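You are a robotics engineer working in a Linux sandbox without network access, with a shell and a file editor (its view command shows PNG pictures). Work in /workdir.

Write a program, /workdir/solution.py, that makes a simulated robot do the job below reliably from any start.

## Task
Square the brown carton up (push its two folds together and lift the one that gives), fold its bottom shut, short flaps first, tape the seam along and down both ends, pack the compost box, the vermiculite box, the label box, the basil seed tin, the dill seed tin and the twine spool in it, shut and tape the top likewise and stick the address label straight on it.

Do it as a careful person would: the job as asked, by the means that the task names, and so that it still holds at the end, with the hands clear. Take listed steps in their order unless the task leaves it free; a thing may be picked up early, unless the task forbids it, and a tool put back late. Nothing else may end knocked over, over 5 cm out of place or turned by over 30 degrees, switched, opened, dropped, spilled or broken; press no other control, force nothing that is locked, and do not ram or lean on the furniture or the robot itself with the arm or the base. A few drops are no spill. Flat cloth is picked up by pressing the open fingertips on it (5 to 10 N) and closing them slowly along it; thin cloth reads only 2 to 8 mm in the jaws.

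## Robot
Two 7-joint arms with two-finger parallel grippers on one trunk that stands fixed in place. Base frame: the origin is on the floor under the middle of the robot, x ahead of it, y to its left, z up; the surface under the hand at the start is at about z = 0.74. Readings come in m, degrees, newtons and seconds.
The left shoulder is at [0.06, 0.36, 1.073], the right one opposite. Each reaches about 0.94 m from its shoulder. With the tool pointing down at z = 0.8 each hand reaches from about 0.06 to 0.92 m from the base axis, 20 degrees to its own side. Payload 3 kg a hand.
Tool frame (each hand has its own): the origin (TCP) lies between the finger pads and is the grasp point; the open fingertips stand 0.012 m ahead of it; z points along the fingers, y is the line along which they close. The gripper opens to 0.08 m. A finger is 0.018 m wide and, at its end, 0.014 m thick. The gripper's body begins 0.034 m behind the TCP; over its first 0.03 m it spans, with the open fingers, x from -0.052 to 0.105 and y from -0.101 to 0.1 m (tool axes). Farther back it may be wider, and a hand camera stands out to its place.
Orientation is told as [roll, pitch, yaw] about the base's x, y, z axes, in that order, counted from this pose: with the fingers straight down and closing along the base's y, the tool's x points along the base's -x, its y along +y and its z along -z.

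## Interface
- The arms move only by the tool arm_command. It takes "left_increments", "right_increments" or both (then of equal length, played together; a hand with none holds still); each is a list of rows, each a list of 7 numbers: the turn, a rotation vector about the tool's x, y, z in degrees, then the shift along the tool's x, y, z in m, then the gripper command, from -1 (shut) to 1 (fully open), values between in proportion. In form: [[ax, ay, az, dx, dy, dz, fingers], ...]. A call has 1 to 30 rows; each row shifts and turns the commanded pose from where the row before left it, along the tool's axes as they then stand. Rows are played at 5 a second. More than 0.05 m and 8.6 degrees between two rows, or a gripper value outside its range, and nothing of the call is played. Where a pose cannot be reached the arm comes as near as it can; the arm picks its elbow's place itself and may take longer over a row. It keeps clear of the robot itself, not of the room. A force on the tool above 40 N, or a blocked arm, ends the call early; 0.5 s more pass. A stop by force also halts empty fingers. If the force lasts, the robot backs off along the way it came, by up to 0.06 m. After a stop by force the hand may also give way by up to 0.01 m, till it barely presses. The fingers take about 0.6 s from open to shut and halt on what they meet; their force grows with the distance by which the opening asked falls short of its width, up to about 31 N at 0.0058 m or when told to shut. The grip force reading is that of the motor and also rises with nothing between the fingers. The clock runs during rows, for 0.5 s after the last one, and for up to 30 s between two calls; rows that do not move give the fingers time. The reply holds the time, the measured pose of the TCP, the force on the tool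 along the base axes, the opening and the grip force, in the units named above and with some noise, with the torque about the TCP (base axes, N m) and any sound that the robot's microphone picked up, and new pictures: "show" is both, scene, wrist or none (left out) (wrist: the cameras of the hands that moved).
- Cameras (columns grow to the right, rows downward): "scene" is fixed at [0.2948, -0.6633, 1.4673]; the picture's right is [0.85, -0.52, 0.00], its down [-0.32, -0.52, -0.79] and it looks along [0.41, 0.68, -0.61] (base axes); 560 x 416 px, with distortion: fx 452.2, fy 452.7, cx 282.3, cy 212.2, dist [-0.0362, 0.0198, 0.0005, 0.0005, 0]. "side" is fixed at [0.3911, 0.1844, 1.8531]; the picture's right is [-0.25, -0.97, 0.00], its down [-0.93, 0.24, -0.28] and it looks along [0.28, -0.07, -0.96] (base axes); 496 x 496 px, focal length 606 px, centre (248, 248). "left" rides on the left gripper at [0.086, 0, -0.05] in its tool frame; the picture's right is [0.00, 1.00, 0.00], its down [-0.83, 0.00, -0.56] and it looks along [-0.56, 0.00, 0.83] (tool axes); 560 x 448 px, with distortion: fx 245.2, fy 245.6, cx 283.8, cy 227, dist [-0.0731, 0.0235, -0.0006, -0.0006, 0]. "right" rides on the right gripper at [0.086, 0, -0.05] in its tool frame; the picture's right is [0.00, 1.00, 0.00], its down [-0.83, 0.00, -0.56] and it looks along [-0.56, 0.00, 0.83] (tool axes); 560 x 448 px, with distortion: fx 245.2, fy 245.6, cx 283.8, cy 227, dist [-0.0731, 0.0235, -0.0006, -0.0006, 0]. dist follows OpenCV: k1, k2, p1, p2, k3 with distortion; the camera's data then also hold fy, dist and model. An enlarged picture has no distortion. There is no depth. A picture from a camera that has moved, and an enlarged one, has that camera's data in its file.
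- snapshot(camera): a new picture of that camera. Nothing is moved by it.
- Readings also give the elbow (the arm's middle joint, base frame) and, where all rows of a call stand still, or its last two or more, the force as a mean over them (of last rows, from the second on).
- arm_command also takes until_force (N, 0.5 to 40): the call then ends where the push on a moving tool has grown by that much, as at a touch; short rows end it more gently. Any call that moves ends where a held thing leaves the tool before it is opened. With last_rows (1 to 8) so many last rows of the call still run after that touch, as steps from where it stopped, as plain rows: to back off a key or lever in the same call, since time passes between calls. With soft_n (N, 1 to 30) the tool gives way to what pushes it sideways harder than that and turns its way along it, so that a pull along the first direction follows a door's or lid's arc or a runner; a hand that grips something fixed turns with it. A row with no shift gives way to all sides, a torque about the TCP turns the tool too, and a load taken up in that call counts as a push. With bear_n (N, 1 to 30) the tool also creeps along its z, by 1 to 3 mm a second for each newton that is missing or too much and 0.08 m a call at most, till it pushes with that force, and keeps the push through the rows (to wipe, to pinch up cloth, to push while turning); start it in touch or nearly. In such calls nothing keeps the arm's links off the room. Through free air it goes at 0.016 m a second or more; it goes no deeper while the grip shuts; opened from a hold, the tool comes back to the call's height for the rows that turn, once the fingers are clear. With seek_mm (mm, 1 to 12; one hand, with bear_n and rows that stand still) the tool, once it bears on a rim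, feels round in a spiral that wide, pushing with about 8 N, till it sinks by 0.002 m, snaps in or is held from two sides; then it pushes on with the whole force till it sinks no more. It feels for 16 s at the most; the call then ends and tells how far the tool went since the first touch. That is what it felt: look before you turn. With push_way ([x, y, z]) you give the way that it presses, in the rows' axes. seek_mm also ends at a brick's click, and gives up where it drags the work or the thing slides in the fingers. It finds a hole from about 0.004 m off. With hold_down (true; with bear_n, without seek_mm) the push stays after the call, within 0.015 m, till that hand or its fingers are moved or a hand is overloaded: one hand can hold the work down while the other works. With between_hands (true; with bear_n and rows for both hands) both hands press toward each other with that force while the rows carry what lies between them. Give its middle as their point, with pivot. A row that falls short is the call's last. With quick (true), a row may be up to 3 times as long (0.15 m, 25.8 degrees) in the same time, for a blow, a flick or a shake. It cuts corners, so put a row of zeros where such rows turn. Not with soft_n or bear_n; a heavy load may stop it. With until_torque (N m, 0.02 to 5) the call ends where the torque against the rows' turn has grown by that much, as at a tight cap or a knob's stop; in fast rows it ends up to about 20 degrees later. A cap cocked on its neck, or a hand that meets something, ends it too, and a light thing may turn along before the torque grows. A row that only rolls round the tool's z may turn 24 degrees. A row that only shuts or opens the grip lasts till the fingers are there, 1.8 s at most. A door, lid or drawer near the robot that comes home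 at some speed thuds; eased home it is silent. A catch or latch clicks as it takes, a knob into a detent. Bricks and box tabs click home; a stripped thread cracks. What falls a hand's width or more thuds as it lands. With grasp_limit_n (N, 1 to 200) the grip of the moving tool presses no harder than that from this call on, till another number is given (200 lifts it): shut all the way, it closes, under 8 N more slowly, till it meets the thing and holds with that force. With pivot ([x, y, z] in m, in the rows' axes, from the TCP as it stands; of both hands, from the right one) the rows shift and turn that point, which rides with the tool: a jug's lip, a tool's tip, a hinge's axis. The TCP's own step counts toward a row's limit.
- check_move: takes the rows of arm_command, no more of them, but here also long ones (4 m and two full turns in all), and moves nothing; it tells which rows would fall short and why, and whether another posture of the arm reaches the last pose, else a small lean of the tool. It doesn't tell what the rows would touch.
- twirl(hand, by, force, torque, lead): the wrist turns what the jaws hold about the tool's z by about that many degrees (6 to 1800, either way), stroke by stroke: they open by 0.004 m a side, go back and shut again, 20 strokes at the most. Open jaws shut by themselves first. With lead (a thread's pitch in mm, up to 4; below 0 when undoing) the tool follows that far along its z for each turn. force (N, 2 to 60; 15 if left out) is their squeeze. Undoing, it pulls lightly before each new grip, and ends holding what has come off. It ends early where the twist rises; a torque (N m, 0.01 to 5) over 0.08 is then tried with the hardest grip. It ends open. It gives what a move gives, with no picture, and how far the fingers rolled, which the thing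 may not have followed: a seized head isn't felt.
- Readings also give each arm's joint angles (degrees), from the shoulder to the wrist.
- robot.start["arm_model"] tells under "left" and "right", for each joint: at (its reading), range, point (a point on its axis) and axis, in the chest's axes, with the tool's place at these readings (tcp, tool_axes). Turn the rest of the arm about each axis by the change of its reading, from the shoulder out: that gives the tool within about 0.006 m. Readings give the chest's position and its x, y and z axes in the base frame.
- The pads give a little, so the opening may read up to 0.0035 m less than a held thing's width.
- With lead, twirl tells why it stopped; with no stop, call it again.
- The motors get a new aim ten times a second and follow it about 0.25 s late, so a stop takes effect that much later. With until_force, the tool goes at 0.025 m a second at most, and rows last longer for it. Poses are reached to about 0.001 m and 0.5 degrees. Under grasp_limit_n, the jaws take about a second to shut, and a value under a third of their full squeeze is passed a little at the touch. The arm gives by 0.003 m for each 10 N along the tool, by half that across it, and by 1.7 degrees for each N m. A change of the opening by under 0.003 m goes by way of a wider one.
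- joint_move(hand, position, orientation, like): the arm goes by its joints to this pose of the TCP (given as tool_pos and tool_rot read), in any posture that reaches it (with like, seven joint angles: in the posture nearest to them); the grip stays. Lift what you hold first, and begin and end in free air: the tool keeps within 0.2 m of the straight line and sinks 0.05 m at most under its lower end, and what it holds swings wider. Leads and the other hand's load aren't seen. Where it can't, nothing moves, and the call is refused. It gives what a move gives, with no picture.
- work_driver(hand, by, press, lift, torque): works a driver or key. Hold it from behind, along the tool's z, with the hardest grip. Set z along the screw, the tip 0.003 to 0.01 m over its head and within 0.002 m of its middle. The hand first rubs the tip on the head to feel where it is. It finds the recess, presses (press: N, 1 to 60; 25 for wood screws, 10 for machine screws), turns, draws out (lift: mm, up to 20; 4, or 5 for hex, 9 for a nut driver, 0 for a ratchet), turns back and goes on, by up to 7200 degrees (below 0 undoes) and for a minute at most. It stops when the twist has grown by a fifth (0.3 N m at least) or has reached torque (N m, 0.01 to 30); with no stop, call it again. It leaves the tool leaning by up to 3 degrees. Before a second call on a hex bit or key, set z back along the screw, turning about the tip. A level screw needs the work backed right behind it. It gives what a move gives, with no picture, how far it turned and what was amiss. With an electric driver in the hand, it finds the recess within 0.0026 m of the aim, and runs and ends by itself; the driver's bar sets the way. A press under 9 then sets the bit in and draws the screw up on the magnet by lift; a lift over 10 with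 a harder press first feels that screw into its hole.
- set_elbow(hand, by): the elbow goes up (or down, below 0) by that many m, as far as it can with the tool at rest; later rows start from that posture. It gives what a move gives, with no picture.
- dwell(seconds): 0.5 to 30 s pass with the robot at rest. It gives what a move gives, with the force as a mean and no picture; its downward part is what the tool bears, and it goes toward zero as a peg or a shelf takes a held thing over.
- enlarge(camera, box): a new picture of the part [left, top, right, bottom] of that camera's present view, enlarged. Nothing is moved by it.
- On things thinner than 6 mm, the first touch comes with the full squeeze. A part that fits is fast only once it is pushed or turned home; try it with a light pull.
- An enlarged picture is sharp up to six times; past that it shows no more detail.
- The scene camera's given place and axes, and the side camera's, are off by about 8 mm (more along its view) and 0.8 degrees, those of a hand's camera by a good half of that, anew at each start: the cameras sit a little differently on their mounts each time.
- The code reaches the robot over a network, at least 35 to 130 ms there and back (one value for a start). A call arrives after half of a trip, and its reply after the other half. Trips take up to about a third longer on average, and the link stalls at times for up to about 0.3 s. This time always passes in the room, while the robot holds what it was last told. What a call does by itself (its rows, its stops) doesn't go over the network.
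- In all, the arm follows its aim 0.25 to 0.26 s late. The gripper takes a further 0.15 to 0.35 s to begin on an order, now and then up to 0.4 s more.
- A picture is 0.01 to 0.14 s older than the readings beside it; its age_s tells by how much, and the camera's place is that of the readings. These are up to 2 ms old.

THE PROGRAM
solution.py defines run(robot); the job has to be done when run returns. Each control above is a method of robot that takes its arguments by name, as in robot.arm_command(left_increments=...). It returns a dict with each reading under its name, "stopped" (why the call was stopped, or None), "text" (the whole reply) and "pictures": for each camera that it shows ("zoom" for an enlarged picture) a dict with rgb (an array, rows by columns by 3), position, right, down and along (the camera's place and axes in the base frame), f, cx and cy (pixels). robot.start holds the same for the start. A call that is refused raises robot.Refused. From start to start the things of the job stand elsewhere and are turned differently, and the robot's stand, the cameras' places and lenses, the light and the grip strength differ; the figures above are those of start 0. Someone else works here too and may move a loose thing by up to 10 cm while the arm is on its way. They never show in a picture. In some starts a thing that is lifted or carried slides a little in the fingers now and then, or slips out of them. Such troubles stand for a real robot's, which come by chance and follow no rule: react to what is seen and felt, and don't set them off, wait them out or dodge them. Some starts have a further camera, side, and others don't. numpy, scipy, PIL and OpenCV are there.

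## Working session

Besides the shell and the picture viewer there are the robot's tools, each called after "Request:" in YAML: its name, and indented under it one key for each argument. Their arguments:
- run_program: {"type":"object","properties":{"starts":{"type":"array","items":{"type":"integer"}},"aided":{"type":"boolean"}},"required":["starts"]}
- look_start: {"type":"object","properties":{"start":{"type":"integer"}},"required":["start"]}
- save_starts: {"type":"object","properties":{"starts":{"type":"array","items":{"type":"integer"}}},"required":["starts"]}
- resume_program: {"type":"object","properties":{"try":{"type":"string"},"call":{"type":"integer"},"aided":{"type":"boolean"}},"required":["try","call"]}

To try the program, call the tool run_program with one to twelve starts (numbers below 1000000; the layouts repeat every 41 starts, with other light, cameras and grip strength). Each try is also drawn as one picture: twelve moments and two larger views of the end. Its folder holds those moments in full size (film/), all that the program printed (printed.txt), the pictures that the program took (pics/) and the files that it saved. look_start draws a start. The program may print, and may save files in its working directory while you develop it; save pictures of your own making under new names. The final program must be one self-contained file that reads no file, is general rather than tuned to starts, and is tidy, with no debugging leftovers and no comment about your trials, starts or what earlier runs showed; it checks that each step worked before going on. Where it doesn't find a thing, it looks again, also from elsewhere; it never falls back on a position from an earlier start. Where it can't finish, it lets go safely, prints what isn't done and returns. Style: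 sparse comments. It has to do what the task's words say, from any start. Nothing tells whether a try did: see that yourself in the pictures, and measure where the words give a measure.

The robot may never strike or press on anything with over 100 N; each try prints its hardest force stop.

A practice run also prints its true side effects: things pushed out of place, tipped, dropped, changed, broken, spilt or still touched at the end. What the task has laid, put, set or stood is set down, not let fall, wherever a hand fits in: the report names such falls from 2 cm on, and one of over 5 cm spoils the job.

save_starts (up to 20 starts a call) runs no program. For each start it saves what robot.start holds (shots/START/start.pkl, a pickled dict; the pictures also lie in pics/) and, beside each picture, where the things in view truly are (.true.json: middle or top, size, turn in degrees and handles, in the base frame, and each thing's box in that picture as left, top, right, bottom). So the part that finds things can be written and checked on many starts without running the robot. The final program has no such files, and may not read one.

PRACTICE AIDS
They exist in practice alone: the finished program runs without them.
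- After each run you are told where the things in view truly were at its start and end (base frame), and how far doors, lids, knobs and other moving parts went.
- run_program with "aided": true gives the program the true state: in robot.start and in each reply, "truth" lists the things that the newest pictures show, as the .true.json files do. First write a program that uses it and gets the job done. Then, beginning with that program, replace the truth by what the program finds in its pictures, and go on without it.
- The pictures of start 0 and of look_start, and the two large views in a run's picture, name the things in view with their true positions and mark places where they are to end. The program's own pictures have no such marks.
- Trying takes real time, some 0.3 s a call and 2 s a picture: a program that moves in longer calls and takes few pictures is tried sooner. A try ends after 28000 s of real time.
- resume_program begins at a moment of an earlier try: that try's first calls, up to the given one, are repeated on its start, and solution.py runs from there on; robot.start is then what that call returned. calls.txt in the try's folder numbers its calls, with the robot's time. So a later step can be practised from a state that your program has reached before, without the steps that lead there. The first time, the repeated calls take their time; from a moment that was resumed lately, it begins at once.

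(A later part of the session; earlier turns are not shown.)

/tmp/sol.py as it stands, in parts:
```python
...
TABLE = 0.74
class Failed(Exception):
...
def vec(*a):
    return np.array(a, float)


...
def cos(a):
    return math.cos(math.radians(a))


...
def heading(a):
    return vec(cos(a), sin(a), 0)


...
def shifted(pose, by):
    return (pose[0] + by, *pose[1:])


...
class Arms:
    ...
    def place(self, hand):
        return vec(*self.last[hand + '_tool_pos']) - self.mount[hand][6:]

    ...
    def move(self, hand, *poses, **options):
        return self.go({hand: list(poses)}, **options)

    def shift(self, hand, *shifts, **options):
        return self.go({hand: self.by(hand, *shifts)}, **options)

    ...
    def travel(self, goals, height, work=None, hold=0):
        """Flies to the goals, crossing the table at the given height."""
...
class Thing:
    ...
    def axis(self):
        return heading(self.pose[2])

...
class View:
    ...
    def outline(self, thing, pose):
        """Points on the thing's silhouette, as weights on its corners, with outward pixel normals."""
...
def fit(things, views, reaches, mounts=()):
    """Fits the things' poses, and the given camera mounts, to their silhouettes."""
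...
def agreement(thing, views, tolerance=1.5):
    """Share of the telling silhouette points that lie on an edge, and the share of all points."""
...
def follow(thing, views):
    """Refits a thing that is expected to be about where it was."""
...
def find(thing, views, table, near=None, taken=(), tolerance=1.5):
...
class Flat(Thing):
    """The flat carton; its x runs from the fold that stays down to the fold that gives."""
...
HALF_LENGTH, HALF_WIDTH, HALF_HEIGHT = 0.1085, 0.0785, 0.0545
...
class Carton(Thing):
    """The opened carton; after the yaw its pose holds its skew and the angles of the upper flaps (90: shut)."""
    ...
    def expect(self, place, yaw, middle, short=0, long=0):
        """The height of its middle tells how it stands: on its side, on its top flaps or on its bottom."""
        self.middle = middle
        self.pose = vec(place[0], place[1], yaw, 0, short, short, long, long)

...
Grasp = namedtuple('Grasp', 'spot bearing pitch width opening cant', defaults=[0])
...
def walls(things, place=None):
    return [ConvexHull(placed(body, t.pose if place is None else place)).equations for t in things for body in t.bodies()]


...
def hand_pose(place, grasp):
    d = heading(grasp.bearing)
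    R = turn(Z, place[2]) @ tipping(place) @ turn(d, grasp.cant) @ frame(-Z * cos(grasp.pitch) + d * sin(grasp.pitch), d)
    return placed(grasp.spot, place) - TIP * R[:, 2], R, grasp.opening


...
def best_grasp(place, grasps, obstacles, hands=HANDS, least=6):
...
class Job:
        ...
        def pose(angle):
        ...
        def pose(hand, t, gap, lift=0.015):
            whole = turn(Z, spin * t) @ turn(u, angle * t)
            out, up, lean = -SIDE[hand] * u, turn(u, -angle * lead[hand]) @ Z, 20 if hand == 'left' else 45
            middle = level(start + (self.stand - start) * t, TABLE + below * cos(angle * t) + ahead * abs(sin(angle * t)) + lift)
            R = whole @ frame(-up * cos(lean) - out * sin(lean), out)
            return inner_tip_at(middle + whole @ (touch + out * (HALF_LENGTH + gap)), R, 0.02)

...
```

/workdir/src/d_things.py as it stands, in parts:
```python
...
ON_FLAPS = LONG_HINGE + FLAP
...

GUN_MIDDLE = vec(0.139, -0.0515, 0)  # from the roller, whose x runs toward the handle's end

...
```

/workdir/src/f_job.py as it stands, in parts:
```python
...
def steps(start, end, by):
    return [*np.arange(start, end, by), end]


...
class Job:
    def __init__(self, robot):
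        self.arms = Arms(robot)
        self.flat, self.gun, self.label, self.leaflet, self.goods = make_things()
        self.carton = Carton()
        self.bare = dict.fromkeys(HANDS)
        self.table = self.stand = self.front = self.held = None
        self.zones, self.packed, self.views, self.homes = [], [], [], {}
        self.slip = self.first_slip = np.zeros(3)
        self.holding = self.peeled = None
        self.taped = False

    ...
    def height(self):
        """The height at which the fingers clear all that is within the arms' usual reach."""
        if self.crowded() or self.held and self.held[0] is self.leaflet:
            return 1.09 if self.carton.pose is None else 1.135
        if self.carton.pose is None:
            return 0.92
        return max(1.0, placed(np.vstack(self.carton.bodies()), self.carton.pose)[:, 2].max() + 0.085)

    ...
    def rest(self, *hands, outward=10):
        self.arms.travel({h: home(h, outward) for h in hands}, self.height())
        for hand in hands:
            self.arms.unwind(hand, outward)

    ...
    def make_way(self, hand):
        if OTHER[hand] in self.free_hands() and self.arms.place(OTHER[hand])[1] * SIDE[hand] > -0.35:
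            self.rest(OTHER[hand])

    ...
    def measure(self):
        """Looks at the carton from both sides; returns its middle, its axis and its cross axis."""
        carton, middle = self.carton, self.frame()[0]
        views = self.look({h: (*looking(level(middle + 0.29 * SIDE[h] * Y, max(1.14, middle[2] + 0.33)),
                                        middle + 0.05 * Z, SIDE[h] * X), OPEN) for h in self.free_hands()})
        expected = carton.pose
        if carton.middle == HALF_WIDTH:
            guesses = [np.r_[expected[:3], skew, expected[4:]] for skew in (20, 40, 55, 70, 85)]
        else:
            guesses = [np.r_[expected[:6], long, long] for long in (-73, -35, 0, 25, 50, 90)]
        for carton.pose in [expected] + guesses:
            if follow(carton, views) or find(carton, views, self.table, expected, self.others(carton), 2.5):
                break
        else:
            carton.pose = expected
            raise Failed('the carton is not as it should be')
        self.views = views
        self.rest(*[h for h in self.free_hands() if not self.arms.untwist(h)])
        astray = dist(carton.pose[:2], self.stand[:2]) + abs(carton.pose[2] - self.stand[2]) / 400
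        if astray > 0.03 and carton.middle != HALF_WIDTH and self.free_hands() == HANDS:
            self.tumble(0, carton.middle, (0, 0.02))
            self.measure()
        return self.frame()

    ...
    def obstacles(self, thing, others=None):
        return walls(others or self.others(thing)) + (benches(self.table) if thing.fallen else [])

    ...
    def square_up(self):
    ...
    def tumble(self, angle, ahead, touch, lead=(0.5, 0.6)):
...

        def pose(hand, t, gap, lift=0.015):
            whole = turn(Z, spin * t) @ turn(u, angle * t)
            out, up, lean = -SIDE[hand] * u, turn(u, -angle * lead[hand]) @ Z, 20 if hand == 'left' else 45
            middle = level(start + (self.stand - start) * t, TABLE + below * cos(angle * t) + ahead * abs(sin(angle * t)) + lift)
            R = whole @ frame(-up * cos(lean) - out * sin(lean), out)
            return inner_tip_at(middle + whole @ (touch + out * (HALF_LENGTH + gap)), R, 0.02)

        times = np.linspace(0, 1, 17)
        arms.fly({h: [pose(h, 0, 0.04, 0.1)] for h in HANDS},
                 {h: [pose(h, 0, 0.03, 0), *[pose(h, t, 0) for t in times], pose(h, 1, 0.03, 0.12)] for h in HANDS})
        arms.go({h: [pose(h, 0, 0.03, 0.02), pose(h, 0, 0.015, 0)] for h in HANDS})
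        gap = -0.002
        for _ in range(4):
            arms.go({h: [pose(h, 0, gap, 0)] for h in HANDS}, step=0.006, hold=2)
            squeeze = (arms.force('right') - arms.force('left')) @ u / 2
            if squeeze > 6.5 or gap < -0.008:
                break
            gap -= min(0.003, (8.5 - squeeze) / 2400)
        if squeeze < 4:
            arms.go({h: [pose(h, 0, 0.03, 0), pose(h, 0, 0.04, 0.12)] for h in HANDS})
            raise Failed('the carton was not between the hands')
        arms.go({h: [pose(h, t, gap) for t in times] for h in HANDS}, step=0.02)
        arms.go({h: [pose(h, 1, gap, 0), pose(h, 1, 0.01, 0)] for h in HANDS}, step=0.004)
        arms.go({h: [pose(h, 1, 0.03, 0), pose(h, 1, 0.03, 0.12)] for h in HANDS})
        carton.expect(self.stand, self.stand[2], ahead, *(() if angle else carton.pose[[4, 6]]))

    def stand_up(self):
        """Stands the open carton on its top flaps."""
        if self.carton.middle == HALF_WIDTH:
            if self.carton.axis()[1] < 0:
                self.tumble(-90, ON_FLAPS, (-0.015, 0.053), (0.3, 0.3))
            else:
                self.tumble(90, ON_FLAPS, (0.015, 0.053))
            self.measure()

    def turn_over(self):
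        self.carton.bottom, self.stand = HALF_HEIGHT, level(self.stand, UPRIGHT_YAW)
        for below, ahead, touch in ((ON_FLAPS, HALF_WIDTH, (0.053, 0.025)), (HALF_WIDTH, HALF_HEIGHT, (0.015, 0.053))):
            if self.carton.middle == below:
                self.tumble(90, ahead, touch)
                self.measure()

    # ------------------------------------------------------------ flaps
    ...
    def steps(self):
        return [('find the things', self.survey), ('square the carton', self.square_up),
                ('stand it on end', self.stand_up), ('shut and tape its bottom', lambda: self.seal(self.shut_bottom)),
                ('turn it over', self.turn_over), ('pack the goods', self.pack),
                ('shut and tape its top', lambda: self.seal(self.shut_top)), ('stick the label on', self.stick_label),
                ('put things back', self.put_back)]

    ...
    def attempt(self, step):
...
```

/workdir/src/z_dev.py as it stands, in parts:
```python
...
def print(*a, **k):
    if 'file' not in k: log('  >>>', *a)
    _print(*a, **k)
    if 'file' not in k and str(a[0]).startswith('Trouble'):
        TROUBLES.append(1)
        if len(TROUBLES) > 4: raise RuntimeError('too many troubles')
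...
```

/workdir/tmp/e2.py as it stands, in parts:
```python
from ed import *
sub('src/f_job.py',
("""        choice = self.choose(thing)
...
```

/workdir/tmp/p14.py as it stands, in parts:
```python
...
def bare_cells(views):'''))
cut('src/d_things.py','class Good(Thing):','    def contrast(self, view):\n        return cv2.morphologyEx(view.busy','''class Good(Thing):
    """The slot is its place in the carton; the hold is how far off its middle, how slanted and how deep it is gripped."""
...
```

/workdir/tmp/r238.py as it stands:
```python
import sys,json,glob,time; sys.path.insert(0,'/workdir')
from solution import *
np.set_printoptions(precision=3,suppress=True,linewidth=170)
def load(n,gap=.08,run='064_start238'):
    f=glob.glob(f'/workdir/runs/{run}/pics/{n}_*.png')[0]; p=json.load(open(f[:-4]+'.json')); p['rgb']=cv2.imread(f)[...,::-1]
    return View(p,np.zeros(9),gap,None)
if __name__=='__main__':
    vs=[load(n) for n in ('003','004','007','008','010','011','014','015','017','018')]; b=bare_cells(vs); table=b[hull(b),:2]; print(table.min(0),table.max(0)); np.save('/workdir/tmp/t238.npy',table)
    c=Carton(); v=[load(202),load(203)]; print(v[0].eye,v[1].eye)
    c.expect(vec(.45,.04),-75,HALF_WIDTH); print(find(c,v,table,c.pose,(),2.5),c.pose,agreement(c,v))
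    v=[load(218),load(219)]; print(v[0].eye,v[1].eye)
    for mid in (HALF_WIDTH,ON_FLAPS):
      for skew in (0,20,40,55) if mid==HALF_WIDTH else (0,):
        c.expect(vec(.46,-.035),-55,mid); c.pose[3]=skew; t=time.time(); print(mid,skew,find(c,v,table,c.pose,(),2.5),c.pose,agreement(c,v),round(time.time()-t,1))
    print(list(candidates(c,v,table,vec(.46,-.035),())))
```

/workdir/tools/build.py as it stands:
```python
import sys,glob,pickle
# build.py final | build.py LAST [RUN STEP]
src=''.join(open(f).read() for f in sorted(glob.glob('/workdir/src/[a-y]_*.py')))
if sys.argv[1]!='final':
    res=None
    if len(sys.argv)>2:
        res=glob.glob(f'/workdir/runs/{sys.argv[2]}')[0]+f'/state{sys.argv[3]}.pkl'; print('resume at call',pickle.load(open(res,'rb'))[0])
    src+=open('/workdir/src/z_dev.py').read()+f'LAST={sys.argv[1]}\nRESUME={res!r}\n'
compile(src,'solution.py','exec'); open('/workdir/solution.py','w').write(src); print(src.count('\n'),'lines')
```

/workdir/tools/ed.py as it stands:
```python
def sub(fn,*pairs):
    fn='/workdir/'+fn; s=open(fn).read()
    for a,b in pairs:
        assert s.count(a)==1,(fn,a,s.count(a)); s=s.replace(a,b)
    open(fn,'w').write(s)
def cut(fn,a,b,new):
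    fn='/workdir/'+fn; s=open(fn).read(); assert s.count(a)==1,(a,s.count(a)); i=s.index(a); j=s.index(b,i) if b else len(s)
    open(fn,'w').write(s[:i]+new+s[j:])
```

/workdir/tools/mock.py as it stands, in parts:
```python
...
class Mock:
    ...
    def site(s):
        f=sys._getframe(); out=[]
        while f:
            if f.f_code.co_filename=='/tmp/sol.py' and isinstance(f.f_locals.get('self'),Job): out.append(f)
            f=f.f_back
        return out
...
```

View /workdir/runs/064_start238/film/09_333s.png

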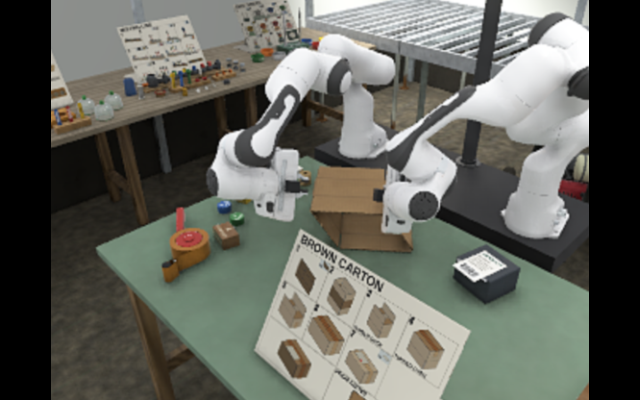

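```bash
cd /workdir; cat > tmp/r238b.py <<'E'
exec(open('/workdir/tmp/r238.py').read().split("if __name__")[0])
table=np.load('/workdir/tmp/t238.npy')
c=Carton(); v=[load(202),load(203)]
print((v[0].eye+v[1].eye)/2)
for x,y in ((.456,.05),(.44,.05),(.42,.05)):
  for yaw in (-75,-68):
    c.expect(vec(x,y),yaw,HALF_WIDTH); ok=follow(c,v); fit([c],v,(14,10,6,4,3)); print(x,y,yaw,ok,c.pose[:4],np.round(agreement(c,v),2),np.round(agreement(c,v,2.5),2))
def show(name,pose,ns):
    ims=[]
    for n in ns:
        vw=load(n); im=cv2.imread(glob.glob(f'/workdir/runs/064_start238/pics/{n}_*.png')[0])
        for p in vw.outline(c,pose)[1]: cv2.circle(im,tuple(int(round(a)) for a in p),1,(0,0,255),-1)
        ims.append(im)
    return np.hstack(ims)
c.expect(vec(.44,.05),-72,HALF_WIDTH); fit([c],v,(20,14,10,6,4,3)); print(c.pose); a=show('',c.pose,(202,203))
c.pose=vec(.37,.072,-45.5,35,0,0,0,0); fit([c],[load(218),load(219)],(6,4,3)); print(c.pose); b=show('',c.pose,(218,219))
cv2.imwrite('/workdir/tmp/a.png',np.vstack([a,b]))
f=Flat(); f.pose=vec(.45,-.02,-75); w=[load(109,.06),load(110,.06)]; print(w[0].eye,w[1].eye,find(f,w,table,f.pose),f.pose)
E
python3 tmp/r238b.py; cat runs/064_start238/pics/202_left.json | cut -c1-200
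```

```text
[0.456 0.051 1.151]
0.456 0.05 -75 False [  0.457   0.042 -68.019   4.431] [0.35 0.29] [0.51 0.43]
0.456 0.05 -68 False [  0.457   0.042 -67.751   2.646] [0.3  0.26] [0.47 0.41]
0.44 0.05 -75 False [  0.457   0.041 -68.101   4.25 ] [0.35 0.29] [0.51 0.43]
0.44 0.05 -68 False [  0.457   0.042 -68.03    4.324] [0.35 0.29] [0.51 0.43]
0.42 0.05 -75 False [  0.457   0.042 -68.083   4.484] [0.36 0.3 ] [0.52 0.43]
0.42 0.05 -68 False [  0.457   0.042 -67.881   0.948] [0.32 0.28] [0.52 0.45]
[  0.457   0.042 -68.074   4.488   0.      0.      0.      0.   ]
[  0.371   0.072 -45.379  35.231   0.      0.      0.      0.   ]
[0.461 0.23  0.904] [ 0.465 -0.212  0.922] False [  0.45  -0.02 -75.  ]
{"position": [0.4611, 0.3438, 1.1505], "right": [1.0, 0.0034, -0.0043], "down": [0.0055, -0.6931, 0.7208], "along": [-0.0005, -0.7208, -0.6931], "f": 245.2, "cx": 283.8, "cy": 227.0, "fy": 245.6, "dis
```

View /workdir/tmp/a.png

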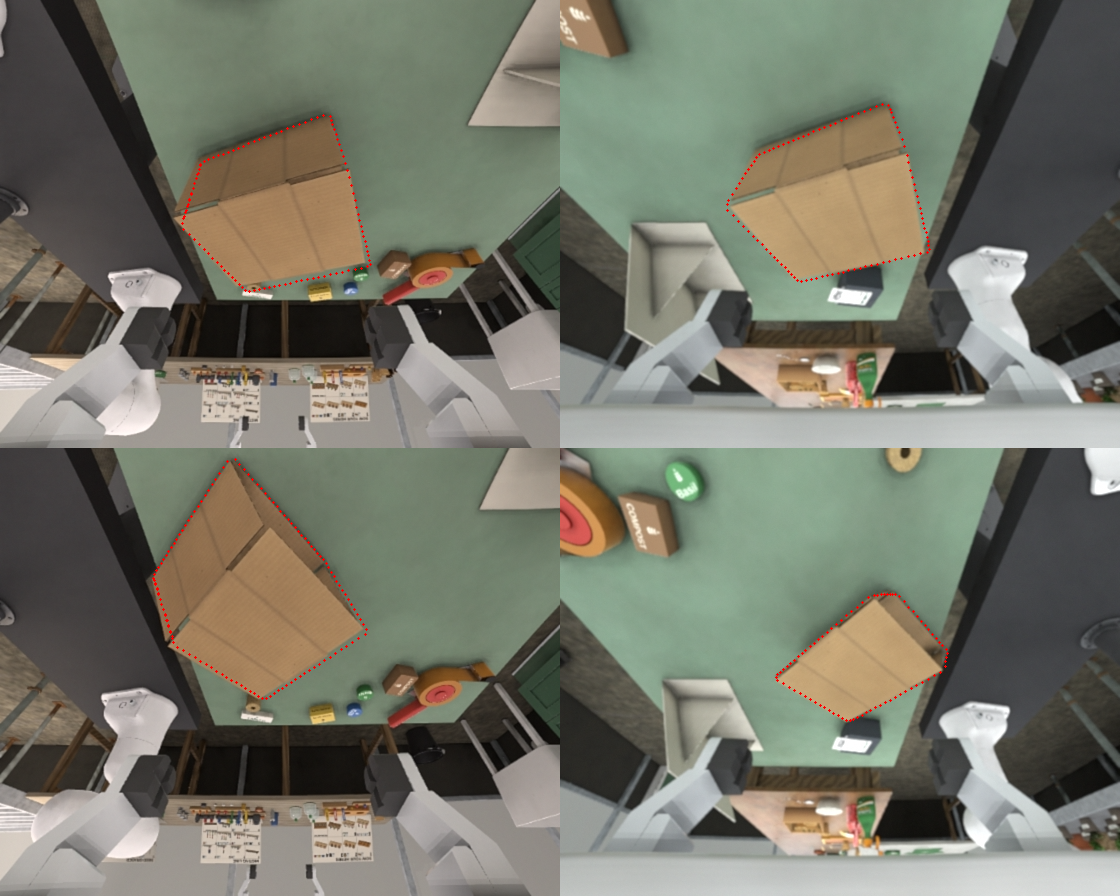

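```bash
cd /workdir; for r in runs/057_start1{34,52,56} runs/059_start2{08,15,36} runs/060_start2{09,11,13,20}; do echo == $r; grep -E "stand_up:[0-9]+>tumble" $r/log.txt | tail -5 | head -3 | sed -E 's/[^ ]*stand_up:[0-9]+>tumble//; s/ g0\.[0-9]+//g' | cut -c1-200; grep -A14 -E "stand_up:[0-9]+>tumble" $r/log.txt | grep -m1 "follow carton" | cut -c1-110; done
```

```text
== runs/057_start134
118 210.7 :1610 |l [0.362,0.125,0.878] F[-0.5,-0.6,-0.1] q[-24,-78,102,165,120,47,-97] |r [0.446,-0.136,0.874] F[0.1,-0.4,0.5] q[77,10,-58,150,98,52,-183]
119 212.3 :1613 |l [0.369,0.111,0.879] F[-3.5,6.6,-0.8] q[-26,-78,101,162,118,47,-96] |r [0.441,-0.123,0.875] F[1.9,-6.6,1.7] q[78,10,-56,150,100,50,-183]
120 216.3 :1621 |l [0.441,0.099,0.899] F[-6.2,8.1,0.0] q[-103,-43,112,130,83,108,-78] |r [0.575,-0.105,0.899] F[5.3,-7.8,0.6] q[33,68,-38,54,57,137,-91]
    follow carton True [0.4588, -0.0331, -56.1603, -1.0011, 1.2619, -0.2149, -0.1413, 1.1962] [0.95, 0.71] err
== runs/057_start152
92 172.6 :1610 |l [0.456,-0.012,0.88] F[1.0,-1.0,-0.5] q[39,22,-8,124,64,60,-68] |r [0.585,-0.25,0.873] F[0.4,0.1,-0.1] q[-6,53,11,75,18,113,-92]
93 174.2 :1613 |l [0.463,-0.024,0.878] F[-3.4,6.7,0.8] q[39,24,-8,121,64,60,-67] |r [0.579,-0.239,0.872] F[3.7,-5.7,-0.8] q[-5,52,11,77,18,111,-92]
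94 178.3 :1621 |l [0.34,0.03,0.902] F[-4.7,6.3,-0.5] q[34,-1,26,152,-84,44,70] |r [0.485,-0.167,0.9] F[4.2,-5.9,0.1] q[-14,9,24,142,72,54,-189]
    follow carton True [0.4572, -0.0375, -55.3096, 0.0278, 1.045, 0.8514, 1.8002, 0.7208] [0.97, 0.67] err(mm,
== runs/057_start156
176 335.9 :1613 |l [0.4,0.158,0.879] F[-2.6,4.6,0.2] q[107,-10,-87,154,-132,10,70] |r [0.474,-0.075,0.874] F[1.5,-6.5,0.8] q[37,12,-10,142,100,42,-180]
177 337.1 :1613 |l [0.401,0.158,0.879] F[-2.3,7.4,-1.6] q[108,-10,-87,154,-132,10,70] |r [0.474,-0.076,0.874] F[2.2,-7.1,0.1] q[37,12,-10,142,100,42,-180]
178 341.2 :1621 |l [0.439,0.098,0.9] F[-5.8,7.4,-0.6] q[118,-66,-106,137,-4,48,-25] |r [0.576,-0.105,0.898] F[5.2,-7.0,-0.6] q[20,63,-11,56,40,128,-83]
    follow carton True [0.4599, -0.0341, -55.0909, 0.1384, 0.7072, 1.0726, 1.121, 1.8222] [0.97, 0.63] err(mm,
== runs/059_start208
85 151.4 :1637 |l [0.454,0.175,0.879] F[-0.7,5.1,-0.6] q[38,5,-6,146,134,5,-194] |r [0.459,-0.07,0.875] F[0.5,-4.3,0.1] q[54,10,-21,145,125,34,-185]
86 152.6 :1637 |l [0.454,0.175,0.879] F[-0.5,8.7,-0.4] q[38,5,-6,146,134,4,-194] |r [0.458,-0.07,0.875] F[0.4,-8.7,1.1] q[54,10,-21,145,125,34,-185]
87 156.9 :1645 |l [0.44,0.098,0.899] F[-7.6,10.3,0.3] q[21,18,-7,131,63,79,-71] |r [0.576,-0.105,0.898] F[6.0,-8.6,-0.7] q[26,64,-21,55,46,131,-86]
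    follow carton True [0.4589, -0.0339, -55.3304, 0.1023, 1.3759, 0.4801, -0.6602, 0.9505] [0.95, 0.74] 
== runs/059_start215
86 155.1 :1637 |l [0.453,0.118,0.879] F[0.1,5.9,0.7] q[150,-23,-112,158,39,-27,-106] |r [0.455,-0.126,0.873] F[0.0,-4.7,0.5] q[57,6,-31,150,119,37,-186]
87 156.2 :1637 |l [0.454,0.118,0.879] F[-0.1,7.6,0.2] q[150,-22,-112,158,39,-27,-106] |r [0.455,-0.126,0.874] F[0.0,-8.3,-0.2] q[57,6,-31,150,119,37,-185]
88 160.5 :1645 |l [0.441,0.098,0.901] F[-5.3,6.9,-0.1] q[62,28,-50,130,74,94,-76] |r [0.576,-0.105,0.898] F[4.4,-6.7,-0.5] q[28,65,-25,55,49,132,-87]
    follow carton True [0.4599, -0.0335, -54.9759, 1.7275, 1.1952, 0.6568, 1.1666, 1.0426] [0.99, 0.68] 
== runs/059_start236
214 364.8 :1634 |l [0.501,0.045,0.877] F[0.2,0.4,0.7] q[32,33,-10,104,40,83,-80] |r [0.49,-0.228,0.872] F[-0.9,-0.5,0.2] q[10,29,-12,118,48,91,-96]
215 366.3 :1637 |l [0.5,0.031,0.878] F[-0.7,7.7,0.8] q[33,34,-9,103,40,83,-78] |r [0.492,-0.213,0.874] F[0.0,-7.7,0.2] q[10,29,-11,119,49,90,-94]
216 370.3 :1645 |l [0.343,0.03,0.902] F[-3.5,6.0,0.4] q[-28,-37,89,157,-49,12,50] |r [0.487,-0.166,0.898] F[3.9,-4.9,-0.8] q[14,9,-5,142,75,58,-191]
    follow carton True [0.4661, -0.0315, -58.9061, -3.1503, -0.0683, 0.8723, 0.0, -0.7454] [0.95, 0.5] 
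== runs/060_start209
96 181.1 :1662 |l [0.45,0.187,0.879] F[-0.5,0.4,-0.8] q[124,-28,-98,164,36,-27,-116] |r [0.445,-0.082,0.874] F[0.3,-0.1,0.5] q[63,8,-30,148,128,35,-187]
97 182.7 :1665 |l [0.449,0.175,0.879] F[-0.4,8.2,-0.2] q[128,-27,-99,164,38,-27,-115] |r [0.446,-0.07,0.874] F[-0.3,-8.3,0.2] q[64,9,-29,147,130,33,-187]
98 186.9 :1673 |l [0.439,0.098,0.9] F[-4.1,6.3,0.5] q[47,22,-34,131,69,87,-74] |r [0.576,-0.105,0.898] F[3.8,-4.8,-0.9] q[27,65,-25,54,48,132,-87]
    follow carton True [0.4606, -0.0333, -54.4609, 0.5737, 1.3298, 0.8017, 1.3264, 1.4404] [0.98, 0.71] 
== runs/060_start211
72 131.3 :1662 |l [0.409,0.175,0.877] F[-0.4,-0.1,0.2] q[-41,-62,97,162,123,42,-124] |r [0.481,-0.085,0.876] F[0.1,0.1,0.1] q[54,13,-29,142,102,46,-180]
73 132.9 :1665 |l [0.413,0.165,0.877] F[-2.1,7.4,0.0] q[-42,-62,98,161,121,41,-122] |r [0.479,-0.07,0.874] F[1.8,-6.1,1.1] q[55,14,-28,141,105,45,-180]
74 137.0 :1673 |l [0.441,0.099,0.9] F[-3.9,4.4,0.5] q[-108,-36,118,130,79,102,-78] |r [0.578,-0.104,0.898] F[4.1,-5.2,0.3] q[27,66,-25,54,49,132,-87]
    follow carton True [0.461, -0.0344, -55.2768, -0.4556, 1.3248, 0.5189, 0.5013, 1.0341] [0.96, 0.76] 
== runs/060_start213
86 156.8 :1662 |l [0.404,0.128,0.879] F[-1.1,0.0,1.4] q[112,-39,-93,158,-120,34,41] |r [0.477,-0.133,0.874] F[-1.4,0.7,0.1] q[54,11,-35,146,98,49,-182]
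87 158.4 :1665 |l [0.408,0.114,0.878] F[-2.1,6.1,1.7] q[116,-39,-94,156,-118,35,41] |r [0.474,-0.121,0.874] F[3.2,-6.4,0.0] q[55,11,-34,146,100,47,-181]
88 162.5 :1673 |l [0.439,0.098,0.9] F[-3.6,6.4,-0.8] q[113,-83,-104,136,-26,52,-9] |r [0.576,-0.105,0.899] F[4.9,-5.7,-0.1] q[28,66,-27,54,50,133,-87]
    follow carton True [0.4605, -0.0335, -54.5795, 0.5521, 0.9539, 0.0486, -0.3258, 1.2741] [0.93, 0.75] 
== runs/060_start220
81 145.9 :1665 |l [0.456,0.176,0.881] F[0.1,3.7,0.0] q[42,4,-10,146,131,5,-191] |r [0.458,-0.069,0.874] F[-0.2,-2.1,0.2] q[52,9,-19,145,126,33,-185]
82 147.1 :1665 |l [0.455,0.175,0.881] F[0.3,7.4,0.0] q[42,4,-10,146,131,5,-192] |r [0.458,-0.069,0.874] F[0.0,-8.1,1.3] q[52,10,-18,145,126,33,-185]
83 151.4 :1673 |l [0.434,0.104,0.902] F[-6.2,8.4,-0.3] q[22,18,-9,133,63,79,-72] |r [0.567,-0.102,0.898] F[6.0,-8.7,-0.2] q[26,61,-20,60,44,129,-87]
    follow carton True [0.4499, -0.0281, -55.2697, 1.6951, 1.4832, 0.3401, -1.0697, 1.2977] [0.98, 0.72] 
```

```bash
cd /workdir; cat > tmp/e3.py <<'E'
from ed import *
sub('src/f_job.py',
("""        expected = carton.pose
        if carton.middle == HALF_WIDTH:
            guesses = [np.r_[expected[:3], skew, expected[4:]] for skew in (20, 40, 55, 70, 85)]
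        else:
            guesses = [np.r_[expected[:6], long, long] for long in (-73, -35, 0, 25, 50, 90)]
        for carton.pose in [expected] + guesses:
            if follow(carton, views) or find(carton, views, self.table, expected, self.others(carton), 2.5):
                break
        else:
            carton.pose = expected
            raise Failed('the carton is not as it should be')
        self.views = views
""","""        expected = carton.middle, carton.pose
        for carton.middle, carton.pose in [guess for state in [expected, *self.unturned] for guess in variants(*state)]:
            if follow(carton, views) or find(carton, views, self.table, carton.pose, self.others(carton), 2.5):
                break
        else:
            carton.middle, carton.pose = expected
            raise Failed('the carton is not as it should be')
        self.views, self.unturned = views, []
        if carton.middle != expected[0]:
            carton.fallen = True
            raise Failed('the carton slipped from between the hands')
"""),
("""        self.zones, self.packed, self.views, self.homes = [], [], [], {}""",
 """        self.zones, self.packed, self.views, self.unturned, self.homes = [], [], [], [], {}"""),
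("times = np.linspace(0, 1, 17)","times = np.linspace(0, 1, 29 if angle else 17)"),
("""        carton.expect(self.stand, self.stand[2], ahead, *(() if angle else carton.pose[[4, 6]]))
""","""        self.unturned, carton.fallen = [(below, carton.pose)], False
        carton.expect(self.stand, self.stand[2], ahead, *(() if angle else carton.pose[[4, 6]]))

    def shove(self):
        \"\"\"Pushes the carton that has fallen on its side along its length, back toward the work place.\"\"\"
        arms, carton, u = self.arms, self.carton, self.carton.axis()
        ahead = (self.stand - carton.pose[:3])[:2] @ u[:2]
        end = 180 * (ahead > 0)
        lean = np.clip(28 + carton.pose[3] * cos(end), 0, 70)
        touch = Grasp(0.128 * heading(end) + 0.012 * Z, end, -lean, 0.06, 0.06)
        choice = abs(ahead) > 0.03 and best_grasp(carton.pose, [touch], self.obstacles(carton))
        if choice:
            hand, pose = choice[0], hand_pose(carton.pose, touch)
            pushed, off = shifted(pose, (ahead + 0.01 * np.sign(ahead)) * u), -0.1 * pose[1][:, 2] + 0.04 * Z
            self.make_way(hand)
            arms.travel({hand: shifted(pose, off)}, self.height(), {hand: [pose, pushed]})
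            if not arms.move(hand, pose, until_force=6):
                arms.move(hand, pushed, step=0.01)
            arms.shift(hand, off / 4 - 0.01 * np.sign(ahead) * u, off - 0.02 * np.sign(ahead) * u)
            self.rest(hand)
            self.measure()
"""),
("""        if self.carton.middle == HALF_WIDTH:
            if self.carton.axis()[1] < 0:""","""        if self.carton.middle == HALF_WIDTH:
            if self.carton.fallen:
                self.shove()
                self.square_up()
            if self.carton.axis()[1] < 0:"""),
("""            if self.carton.middle == below:
                self.tumble""","""            if self.carton.middle == below:
                if self.carton.fallen and below == HALF_WIDTH:
                    self.shove()
                self.tumble"""))
sub('src/d_things.py',
("""GUN_MIDDLE = vec(""","""def variants(middle, pose):
    \"\"\"The carton as expected, and then more skewed or with its long flaps at other angles.\"\"\"
    if middle == HALF_WIDTH:
        others = [np.r_[pose[:3], skew, pose[4:]] for skew in (20, 40, 55, 70, 85)]
    else:
        others = [np.r_[pose[:6], long, long] for long in (-73, -35, 0, 25, 50, 90)]
    return [(middle, p) for p in [pose] + others]


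GUN_MIDDLE = vec("""))
E
PYTHONPATH=tools python3 tmp/e3.py; python3 tools/build.py final
cat > tmp/r238c.py <<'E'
exec(open('/workdir/tmp/r238.py').read().split("if __name__")[0])
table=np.load('/workdir/tmp/t238.npy'); c=Carton()
for a,b in ((218,219),(228,229),(282,283)):
    views=[load(a),load(b)]; t=time.time()
    for c.middle,c.pose in [g for s in [(ON_FLAPS,vec(.46,-.035,-55,0,0,0,0,0)),(HALF_WIDTH,vec(.457,.042,-70,3,0,0,0,0))] for g in variants(*s)]:
        if follow(c,views) or find(c,views,table,c.pose,(),2.5): print(a,c.middle,c.pose,round(time.time()-t,1)); break
    else: print(a,'none')
E
cat > tmp/mtumb.py <<'E'
import sys; A=[int(a) for a in sys.argv[1:]]; sys.argv=['x']
__name__='m'; exec(open('/workdir/tools/mock.py').read()); FAST=True
import copy
for n in A:
    lay=pickle.load(open(f'/workdir/tmp/lays/{n}.pkl','rb')); m0=Mock(lay,True); job=m0.job=Job(m0)
    def find(t,*a,**k):
        if t.pose is None: t.pose=lay[0][t.name].copy()
        return True
    follow=lambda *a:True; agreement=lambda *a:(1,1); fit=lambda *a,**k:0; hub_slip=lambda v:np.zeros(3); coloured=lambda v,p,c:float(len(v)>1); Job.tape_contrast=lambda j:1
    bare_cells=lambda v:np.c_[lay[1],np.full(len(lay[1]),TABLE)]
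    for name,step in job.steps()[:2]: step()
    m0.notes={}; job.views=[]
    for P in ((.37,.072,-45.5,35),(.42,.03,-70,10),(.52,-.1,-50,25),(.5,0,-60,50),(.4,-.05,-55,20)):
        m=copy.deepcopy(m0); job=m.job; S=[0]; t0=time.time()
        def follow(t,v):
            if t.name!='carton': return True
            names=[f.f_code.co_name for f in m.site()]
            if S[0]==0 and 'stand_up' in names:
                if t.middle!=HALF_WIDTH: return False
                t.pose=vec(*P,0,0,0,0); S[0]=1
            elif 'shove' in names: u=t.axis()[:2]; t.pose[:2]+=u*((job.stand-t.pose[:3])[:2]@u); print('   shoved',t.pose[:4])
            return True
        find=lambda *a,**k:False
        job.attempt(job.stand_up); print(n,P,'done',job.carton.middle,round(m.t-m0.t))
        for k,v in m.notes.items():
            if not (k[1].startswith("arms close") and v[0]>.03 or 'spin' in k[1] or 'raise_wall' in k[0] and 'ARM' in k[1]): print('      ',k[0][-50:],k[1],round(v[0],3))
E
OMP_NUM_THREADS=1 python3 tmp/r238c.py & OMP_NUM_THREADS=1 python3 tmp/mtumb.py 33 2>&1 | tail -70; wait
```

```text
2242 lines
218 0.0785 [  0.37    0.072 -45.534  35.203   0.      0.      0.      0.   ] 4.8
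228 0.0785 [   0.395    0.073 -135.669    7.668    0.       0.       0.       0.   ] 4.4
282 0.0785 [   0.394    0.074 -135.68     7.637    0.       0.       0.       0.   ] 4.2
Trouble: the carton slipped from between the hands.
    no posture left [(15, 23, [0.28, 0.2, 1.02], [0.4, -0.0, -0.9]), (16, 23, [0.27, 0.19, 1.01], [0.4, -0.0, -0.9])]
Trouble: the left arm cannot reach there.
    no posture left [(15, 23, [0.28, 0.2, 1.02], [0.4, -0.0, -0.9]), (16, 23, [0.27, 0.19, 1.01], [0.4, -0.0, -0.9])]
Trouble: the left arm cannot reach there.
    no posture left [(15, 23, [0.28, 0.2, 1.02], [0.4, -0.0, -0.9]), (16, 23, [0.27, 0.19, 1.01], [0.4, -0.0, -0.9])]
Trouble: the left arm cannot reach there.
    no posture left [(15, 23, [0.28, 0.2, 1.02], [0.4, -0.0, -0.9]), (16, 23, [0.27, 0.19, 1.01], [0.4, -0.0, -0.9])]
Trouble: the left arm cannot reach there.
    no posture left [(15, 23, [0.28, 0.2, 1.02], [0.4, -0.0, -0.9]), (16, 23, [0.27, 0.19, 1.01], [0.4, -0.0, -0.9])]
Trouble: the left arm cannot reach there.
    no posture left [(15, 23, [0.28, 0.2, 1.02], [0.4, -0.0, -0.9]), (16, 23, [0.27, 0.19, 1.01], [0.4, -0.0, -0.9])]
Trouble: the left arm cannot reach there.
    no posture left [(15, 23, [0.28, 0.2, 1.02], [0.4, -0.0, -0.9]), (16, 23, [0.27, 0.19, 1.01], [0.4, -0.0, -0.9])]
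Trouble: the left arm cannot reach there.
    no posture left [(15, 23, [0.28, 0.2, 1.02], [0.4, -0.0, -0.9]), (16, 23, [0.27, 0.19, 1.01], [0.4, -0.0, -0.9])]
Trouble: the left arm cannot reach there.
Traceback (most recent call last):
  File "/workdir/tmp/mtumb.py", line 24, in <module>
    job.attempt(job.stand_up); print(n,P,'done',job.carton.middle,round(m.t-m0.t))
    ~~~~~~~~~~~^^^^^^^^^^^^^^
  File "/tmp/sol.py", line 2227, in attempt
    raise Failed('it did not work out')
m.Failed: it did not work out
```

```bash
cd /workdir; cat > tmp/e4.py <<'E'
from ed import *
sub('src/f_job.py',
("""        for carton.middle, carton.pose in [guess for state in [expected, *self.unturned] for guess in variants(*state)]:
            if follow(carton, views) or find(carton, views, self.table, carton.pose, self.others(carton), 2.5):
                break
""","""        for carton.middle, carton.pose in [expected, *self.unturned]:
            if find_carton(carton, views, self.table, self.others(carton)):
                break
"""),
("[touch], self.obstacles(carton))","[touch], walls(self.others(carton)))"))
cut('src/d_things.py',"def variants(middle, pose):","GUN_MIDDLE = vec(",'''def find_carton(carton, views, table, taken):
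    """Fits the carton as it is expected, or else more skewed or with its long flaps at other angles."""
    pose, found = carton.pose, []
    if carton.middle == HALF_WIDTH:
        guesses = [np.r_[pose[:3], skew, pose[4:]] for skew in (20, 40, 55, 70, 85)]
    else:
        guesses = [np.r_[pose[:6], long, long] for long in (-73, -35, 0, 25, 50, 90)]
    for carton.pose in [pose] + guesses:
        if follow(carton, views):
            return True
        if find(carton, views, table, pose, taken, 2.5):
            found.append((sum(agreement(carton, views, 2.5)) - abs(carton.pose[2] - pose[2]) / 300, carton.pose))
    carton.pose = max(found, key=lambda f: f[0], default=(0, pose))[1]
    return bool(found)


''')
E
PYTHONPATH=tools python3 tmp/e4.py; grep -n "def find_carton" -A20 src/d_things.py; python3 tools/build.py final
cat > tmp/r238c.py <<'E'
exec(open('/workdir/tmp/r238.py').read().split("if __name__")[0])
table=np.load('/workdir/tmp/t238.npy'); c=Carton()
for a,b in ((218,219),(228,229),(243,244),(282,283)):
    views=[load(a),load(b)]; t=time.time()
    for c.middle,c.pose in [(ON_FLAPS,vec(.46,-.035,-55,0,0,0,0,0)),(HALF_WIDTH,vec(.457,.042,-70,3,0,0,0,0))]:
        if find_carton(c,views,table,()): print(a,c.middle,c.pose,agreement(c,views,2.5),round(time.time()-t,1)); break
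    else: print(a,'none')
c.pose=vec(.395,.073,-135.7,7.7,0,0,0,0); print(agreement(c,views,2.5))
E
OMP_NUM_THREADS=1 python3 tmp/r238c.py & OMP_NUM_THREADS=1 python3 tmp/mtumb.py 33 2>&1 | tail -70; wait
```

```text
110:def find_carton(carton, views, table, taken):
111-    """Fits the carton as it is expected, or else more skewed or with its long flaps at other angles."""
112-    pose, found = carton.pose, []
113-    if carton.middle == HALF_WIDTH:
114-        guesses = [np.r_[pose[:3], skew, pose[4:]] for skew in (20, 40, 55, 70, 85)]
115-    else:
116-        guesses = [np.r_[pose[:6], long, long] for long in (-73, -35, 0, 25, 50, 90)]
117-    for carton.pose in [pose] + guesses:
118-        if follow(carton, views):
119-            return True
120-        if find(carton, views, table, pose, taken, 2.5):
121-            found.append((sum(agreement(carton, views, 2.5)) - abs(carton.pose[2] - pose[2]) / 300, carton.pose))
122-    carton.pose = max(found, key=lambda f: f[0], default=(0, pose))[1]
123-    return bool(found)
124-
125-
126-GUN_MIDDLE = vec(0.139, -0.0515, 0)  # from the roller, whose x runs toward the handle's end
127-
128-
129-class Gun(Thing):
130-    """The tape gun, which lies on its side plate unless it is overturned."""
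2249 lines
218 0.0785 [  0.37    0.072 -45.534  35.203   0.      0.      0.      0.   ] (np.float64(0.7716049382716049), np.float64(0.5924170616113744)) 4.5
228 0.0785 [  0.37    0.072 -45.602  35.145   0.      0.      0.      0.   ] (np.float64(0.7577639751552795), np.float64(0.5781990521327014)) 4.0
243 0.0785 [  0.37    0.072 -45.447  35.171   0.      0.      0.      0.   ] (np.float64(0.7654320987654321), np.float64(0.5849056603773585)) 3.8
282 0.0785 [  0.37    0.072 -45.566  35.085   0.      0.      0.      0.   ] (np.float64(0.7625), np.float64(0.580952380952381)) 3.7
(np.float64(0.7083333333333334), np.float64(0.3512396694214876))
Trouble: the carton slipped from between the hands.
   shoved [  0.468  -0.027 -45.5    35.   ]
33 (0.37, 0.072, -45.5, 35) done 0.126 164
       stand_up:1754>tumble:1709 left margin j4 2.847
Trouble: the carton slipped from between the hands.
   shoved [  0.446  -0.04  -70.     10.   ]
33 (0.42, 0.03, -70, 10) done 0.126 147
       stand_up:1754>tumble:1709 left margin j4 2.847
       stand_up:1751>shove:1744>rest:1264 left margin j4 4.746
Trouble: the carton slipped from between the hands.
33 (0.52, -0.1, -50, 25) done 0.126 117
       stand_up:1754>tumble:1709 left margin j4 2.847
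Trouble: the carton slipped from between the hands.
33 (0.5, 0, -60, 50) done 0.126 119
       stand_up:1754>tumble:1709 left margin j4 2.847
Trouble: the carton slipped from between the hands.
33 (0.4, -0.05, -55, 20) done 0.126 128
       stand_up:1754>tumble:1709 left margin j4 2.847
```

```bash
cd /workdir; (OMP_NUM_THREADS=1 python3 tools/mock.py 34 35 > tmp/m1.txt & OMP_NUM_THREADS=1 python3 tools/mock.py 37 33 > tmp/m2.txt; wait); cat tmp/m1.txt tmp/m2.txt | grep -v "spin\|margin"; python3 -m pyflakes solution.py 2>&1 | head; grep -c "" solution.py
```

```text
34 done 484 calls 1007 s; cpu 20 jm 69 elbow 3
35 done 462 calls 970 s; cpu 19 jm 59 elbow 2
37 done 493 calls 1012 s; cpu 19 jm 62 elbow 3
33 done 654 calls 1304 s; cpu 51 jm 64 elbow 3
python3.13: No module named pyflakes
2249
```

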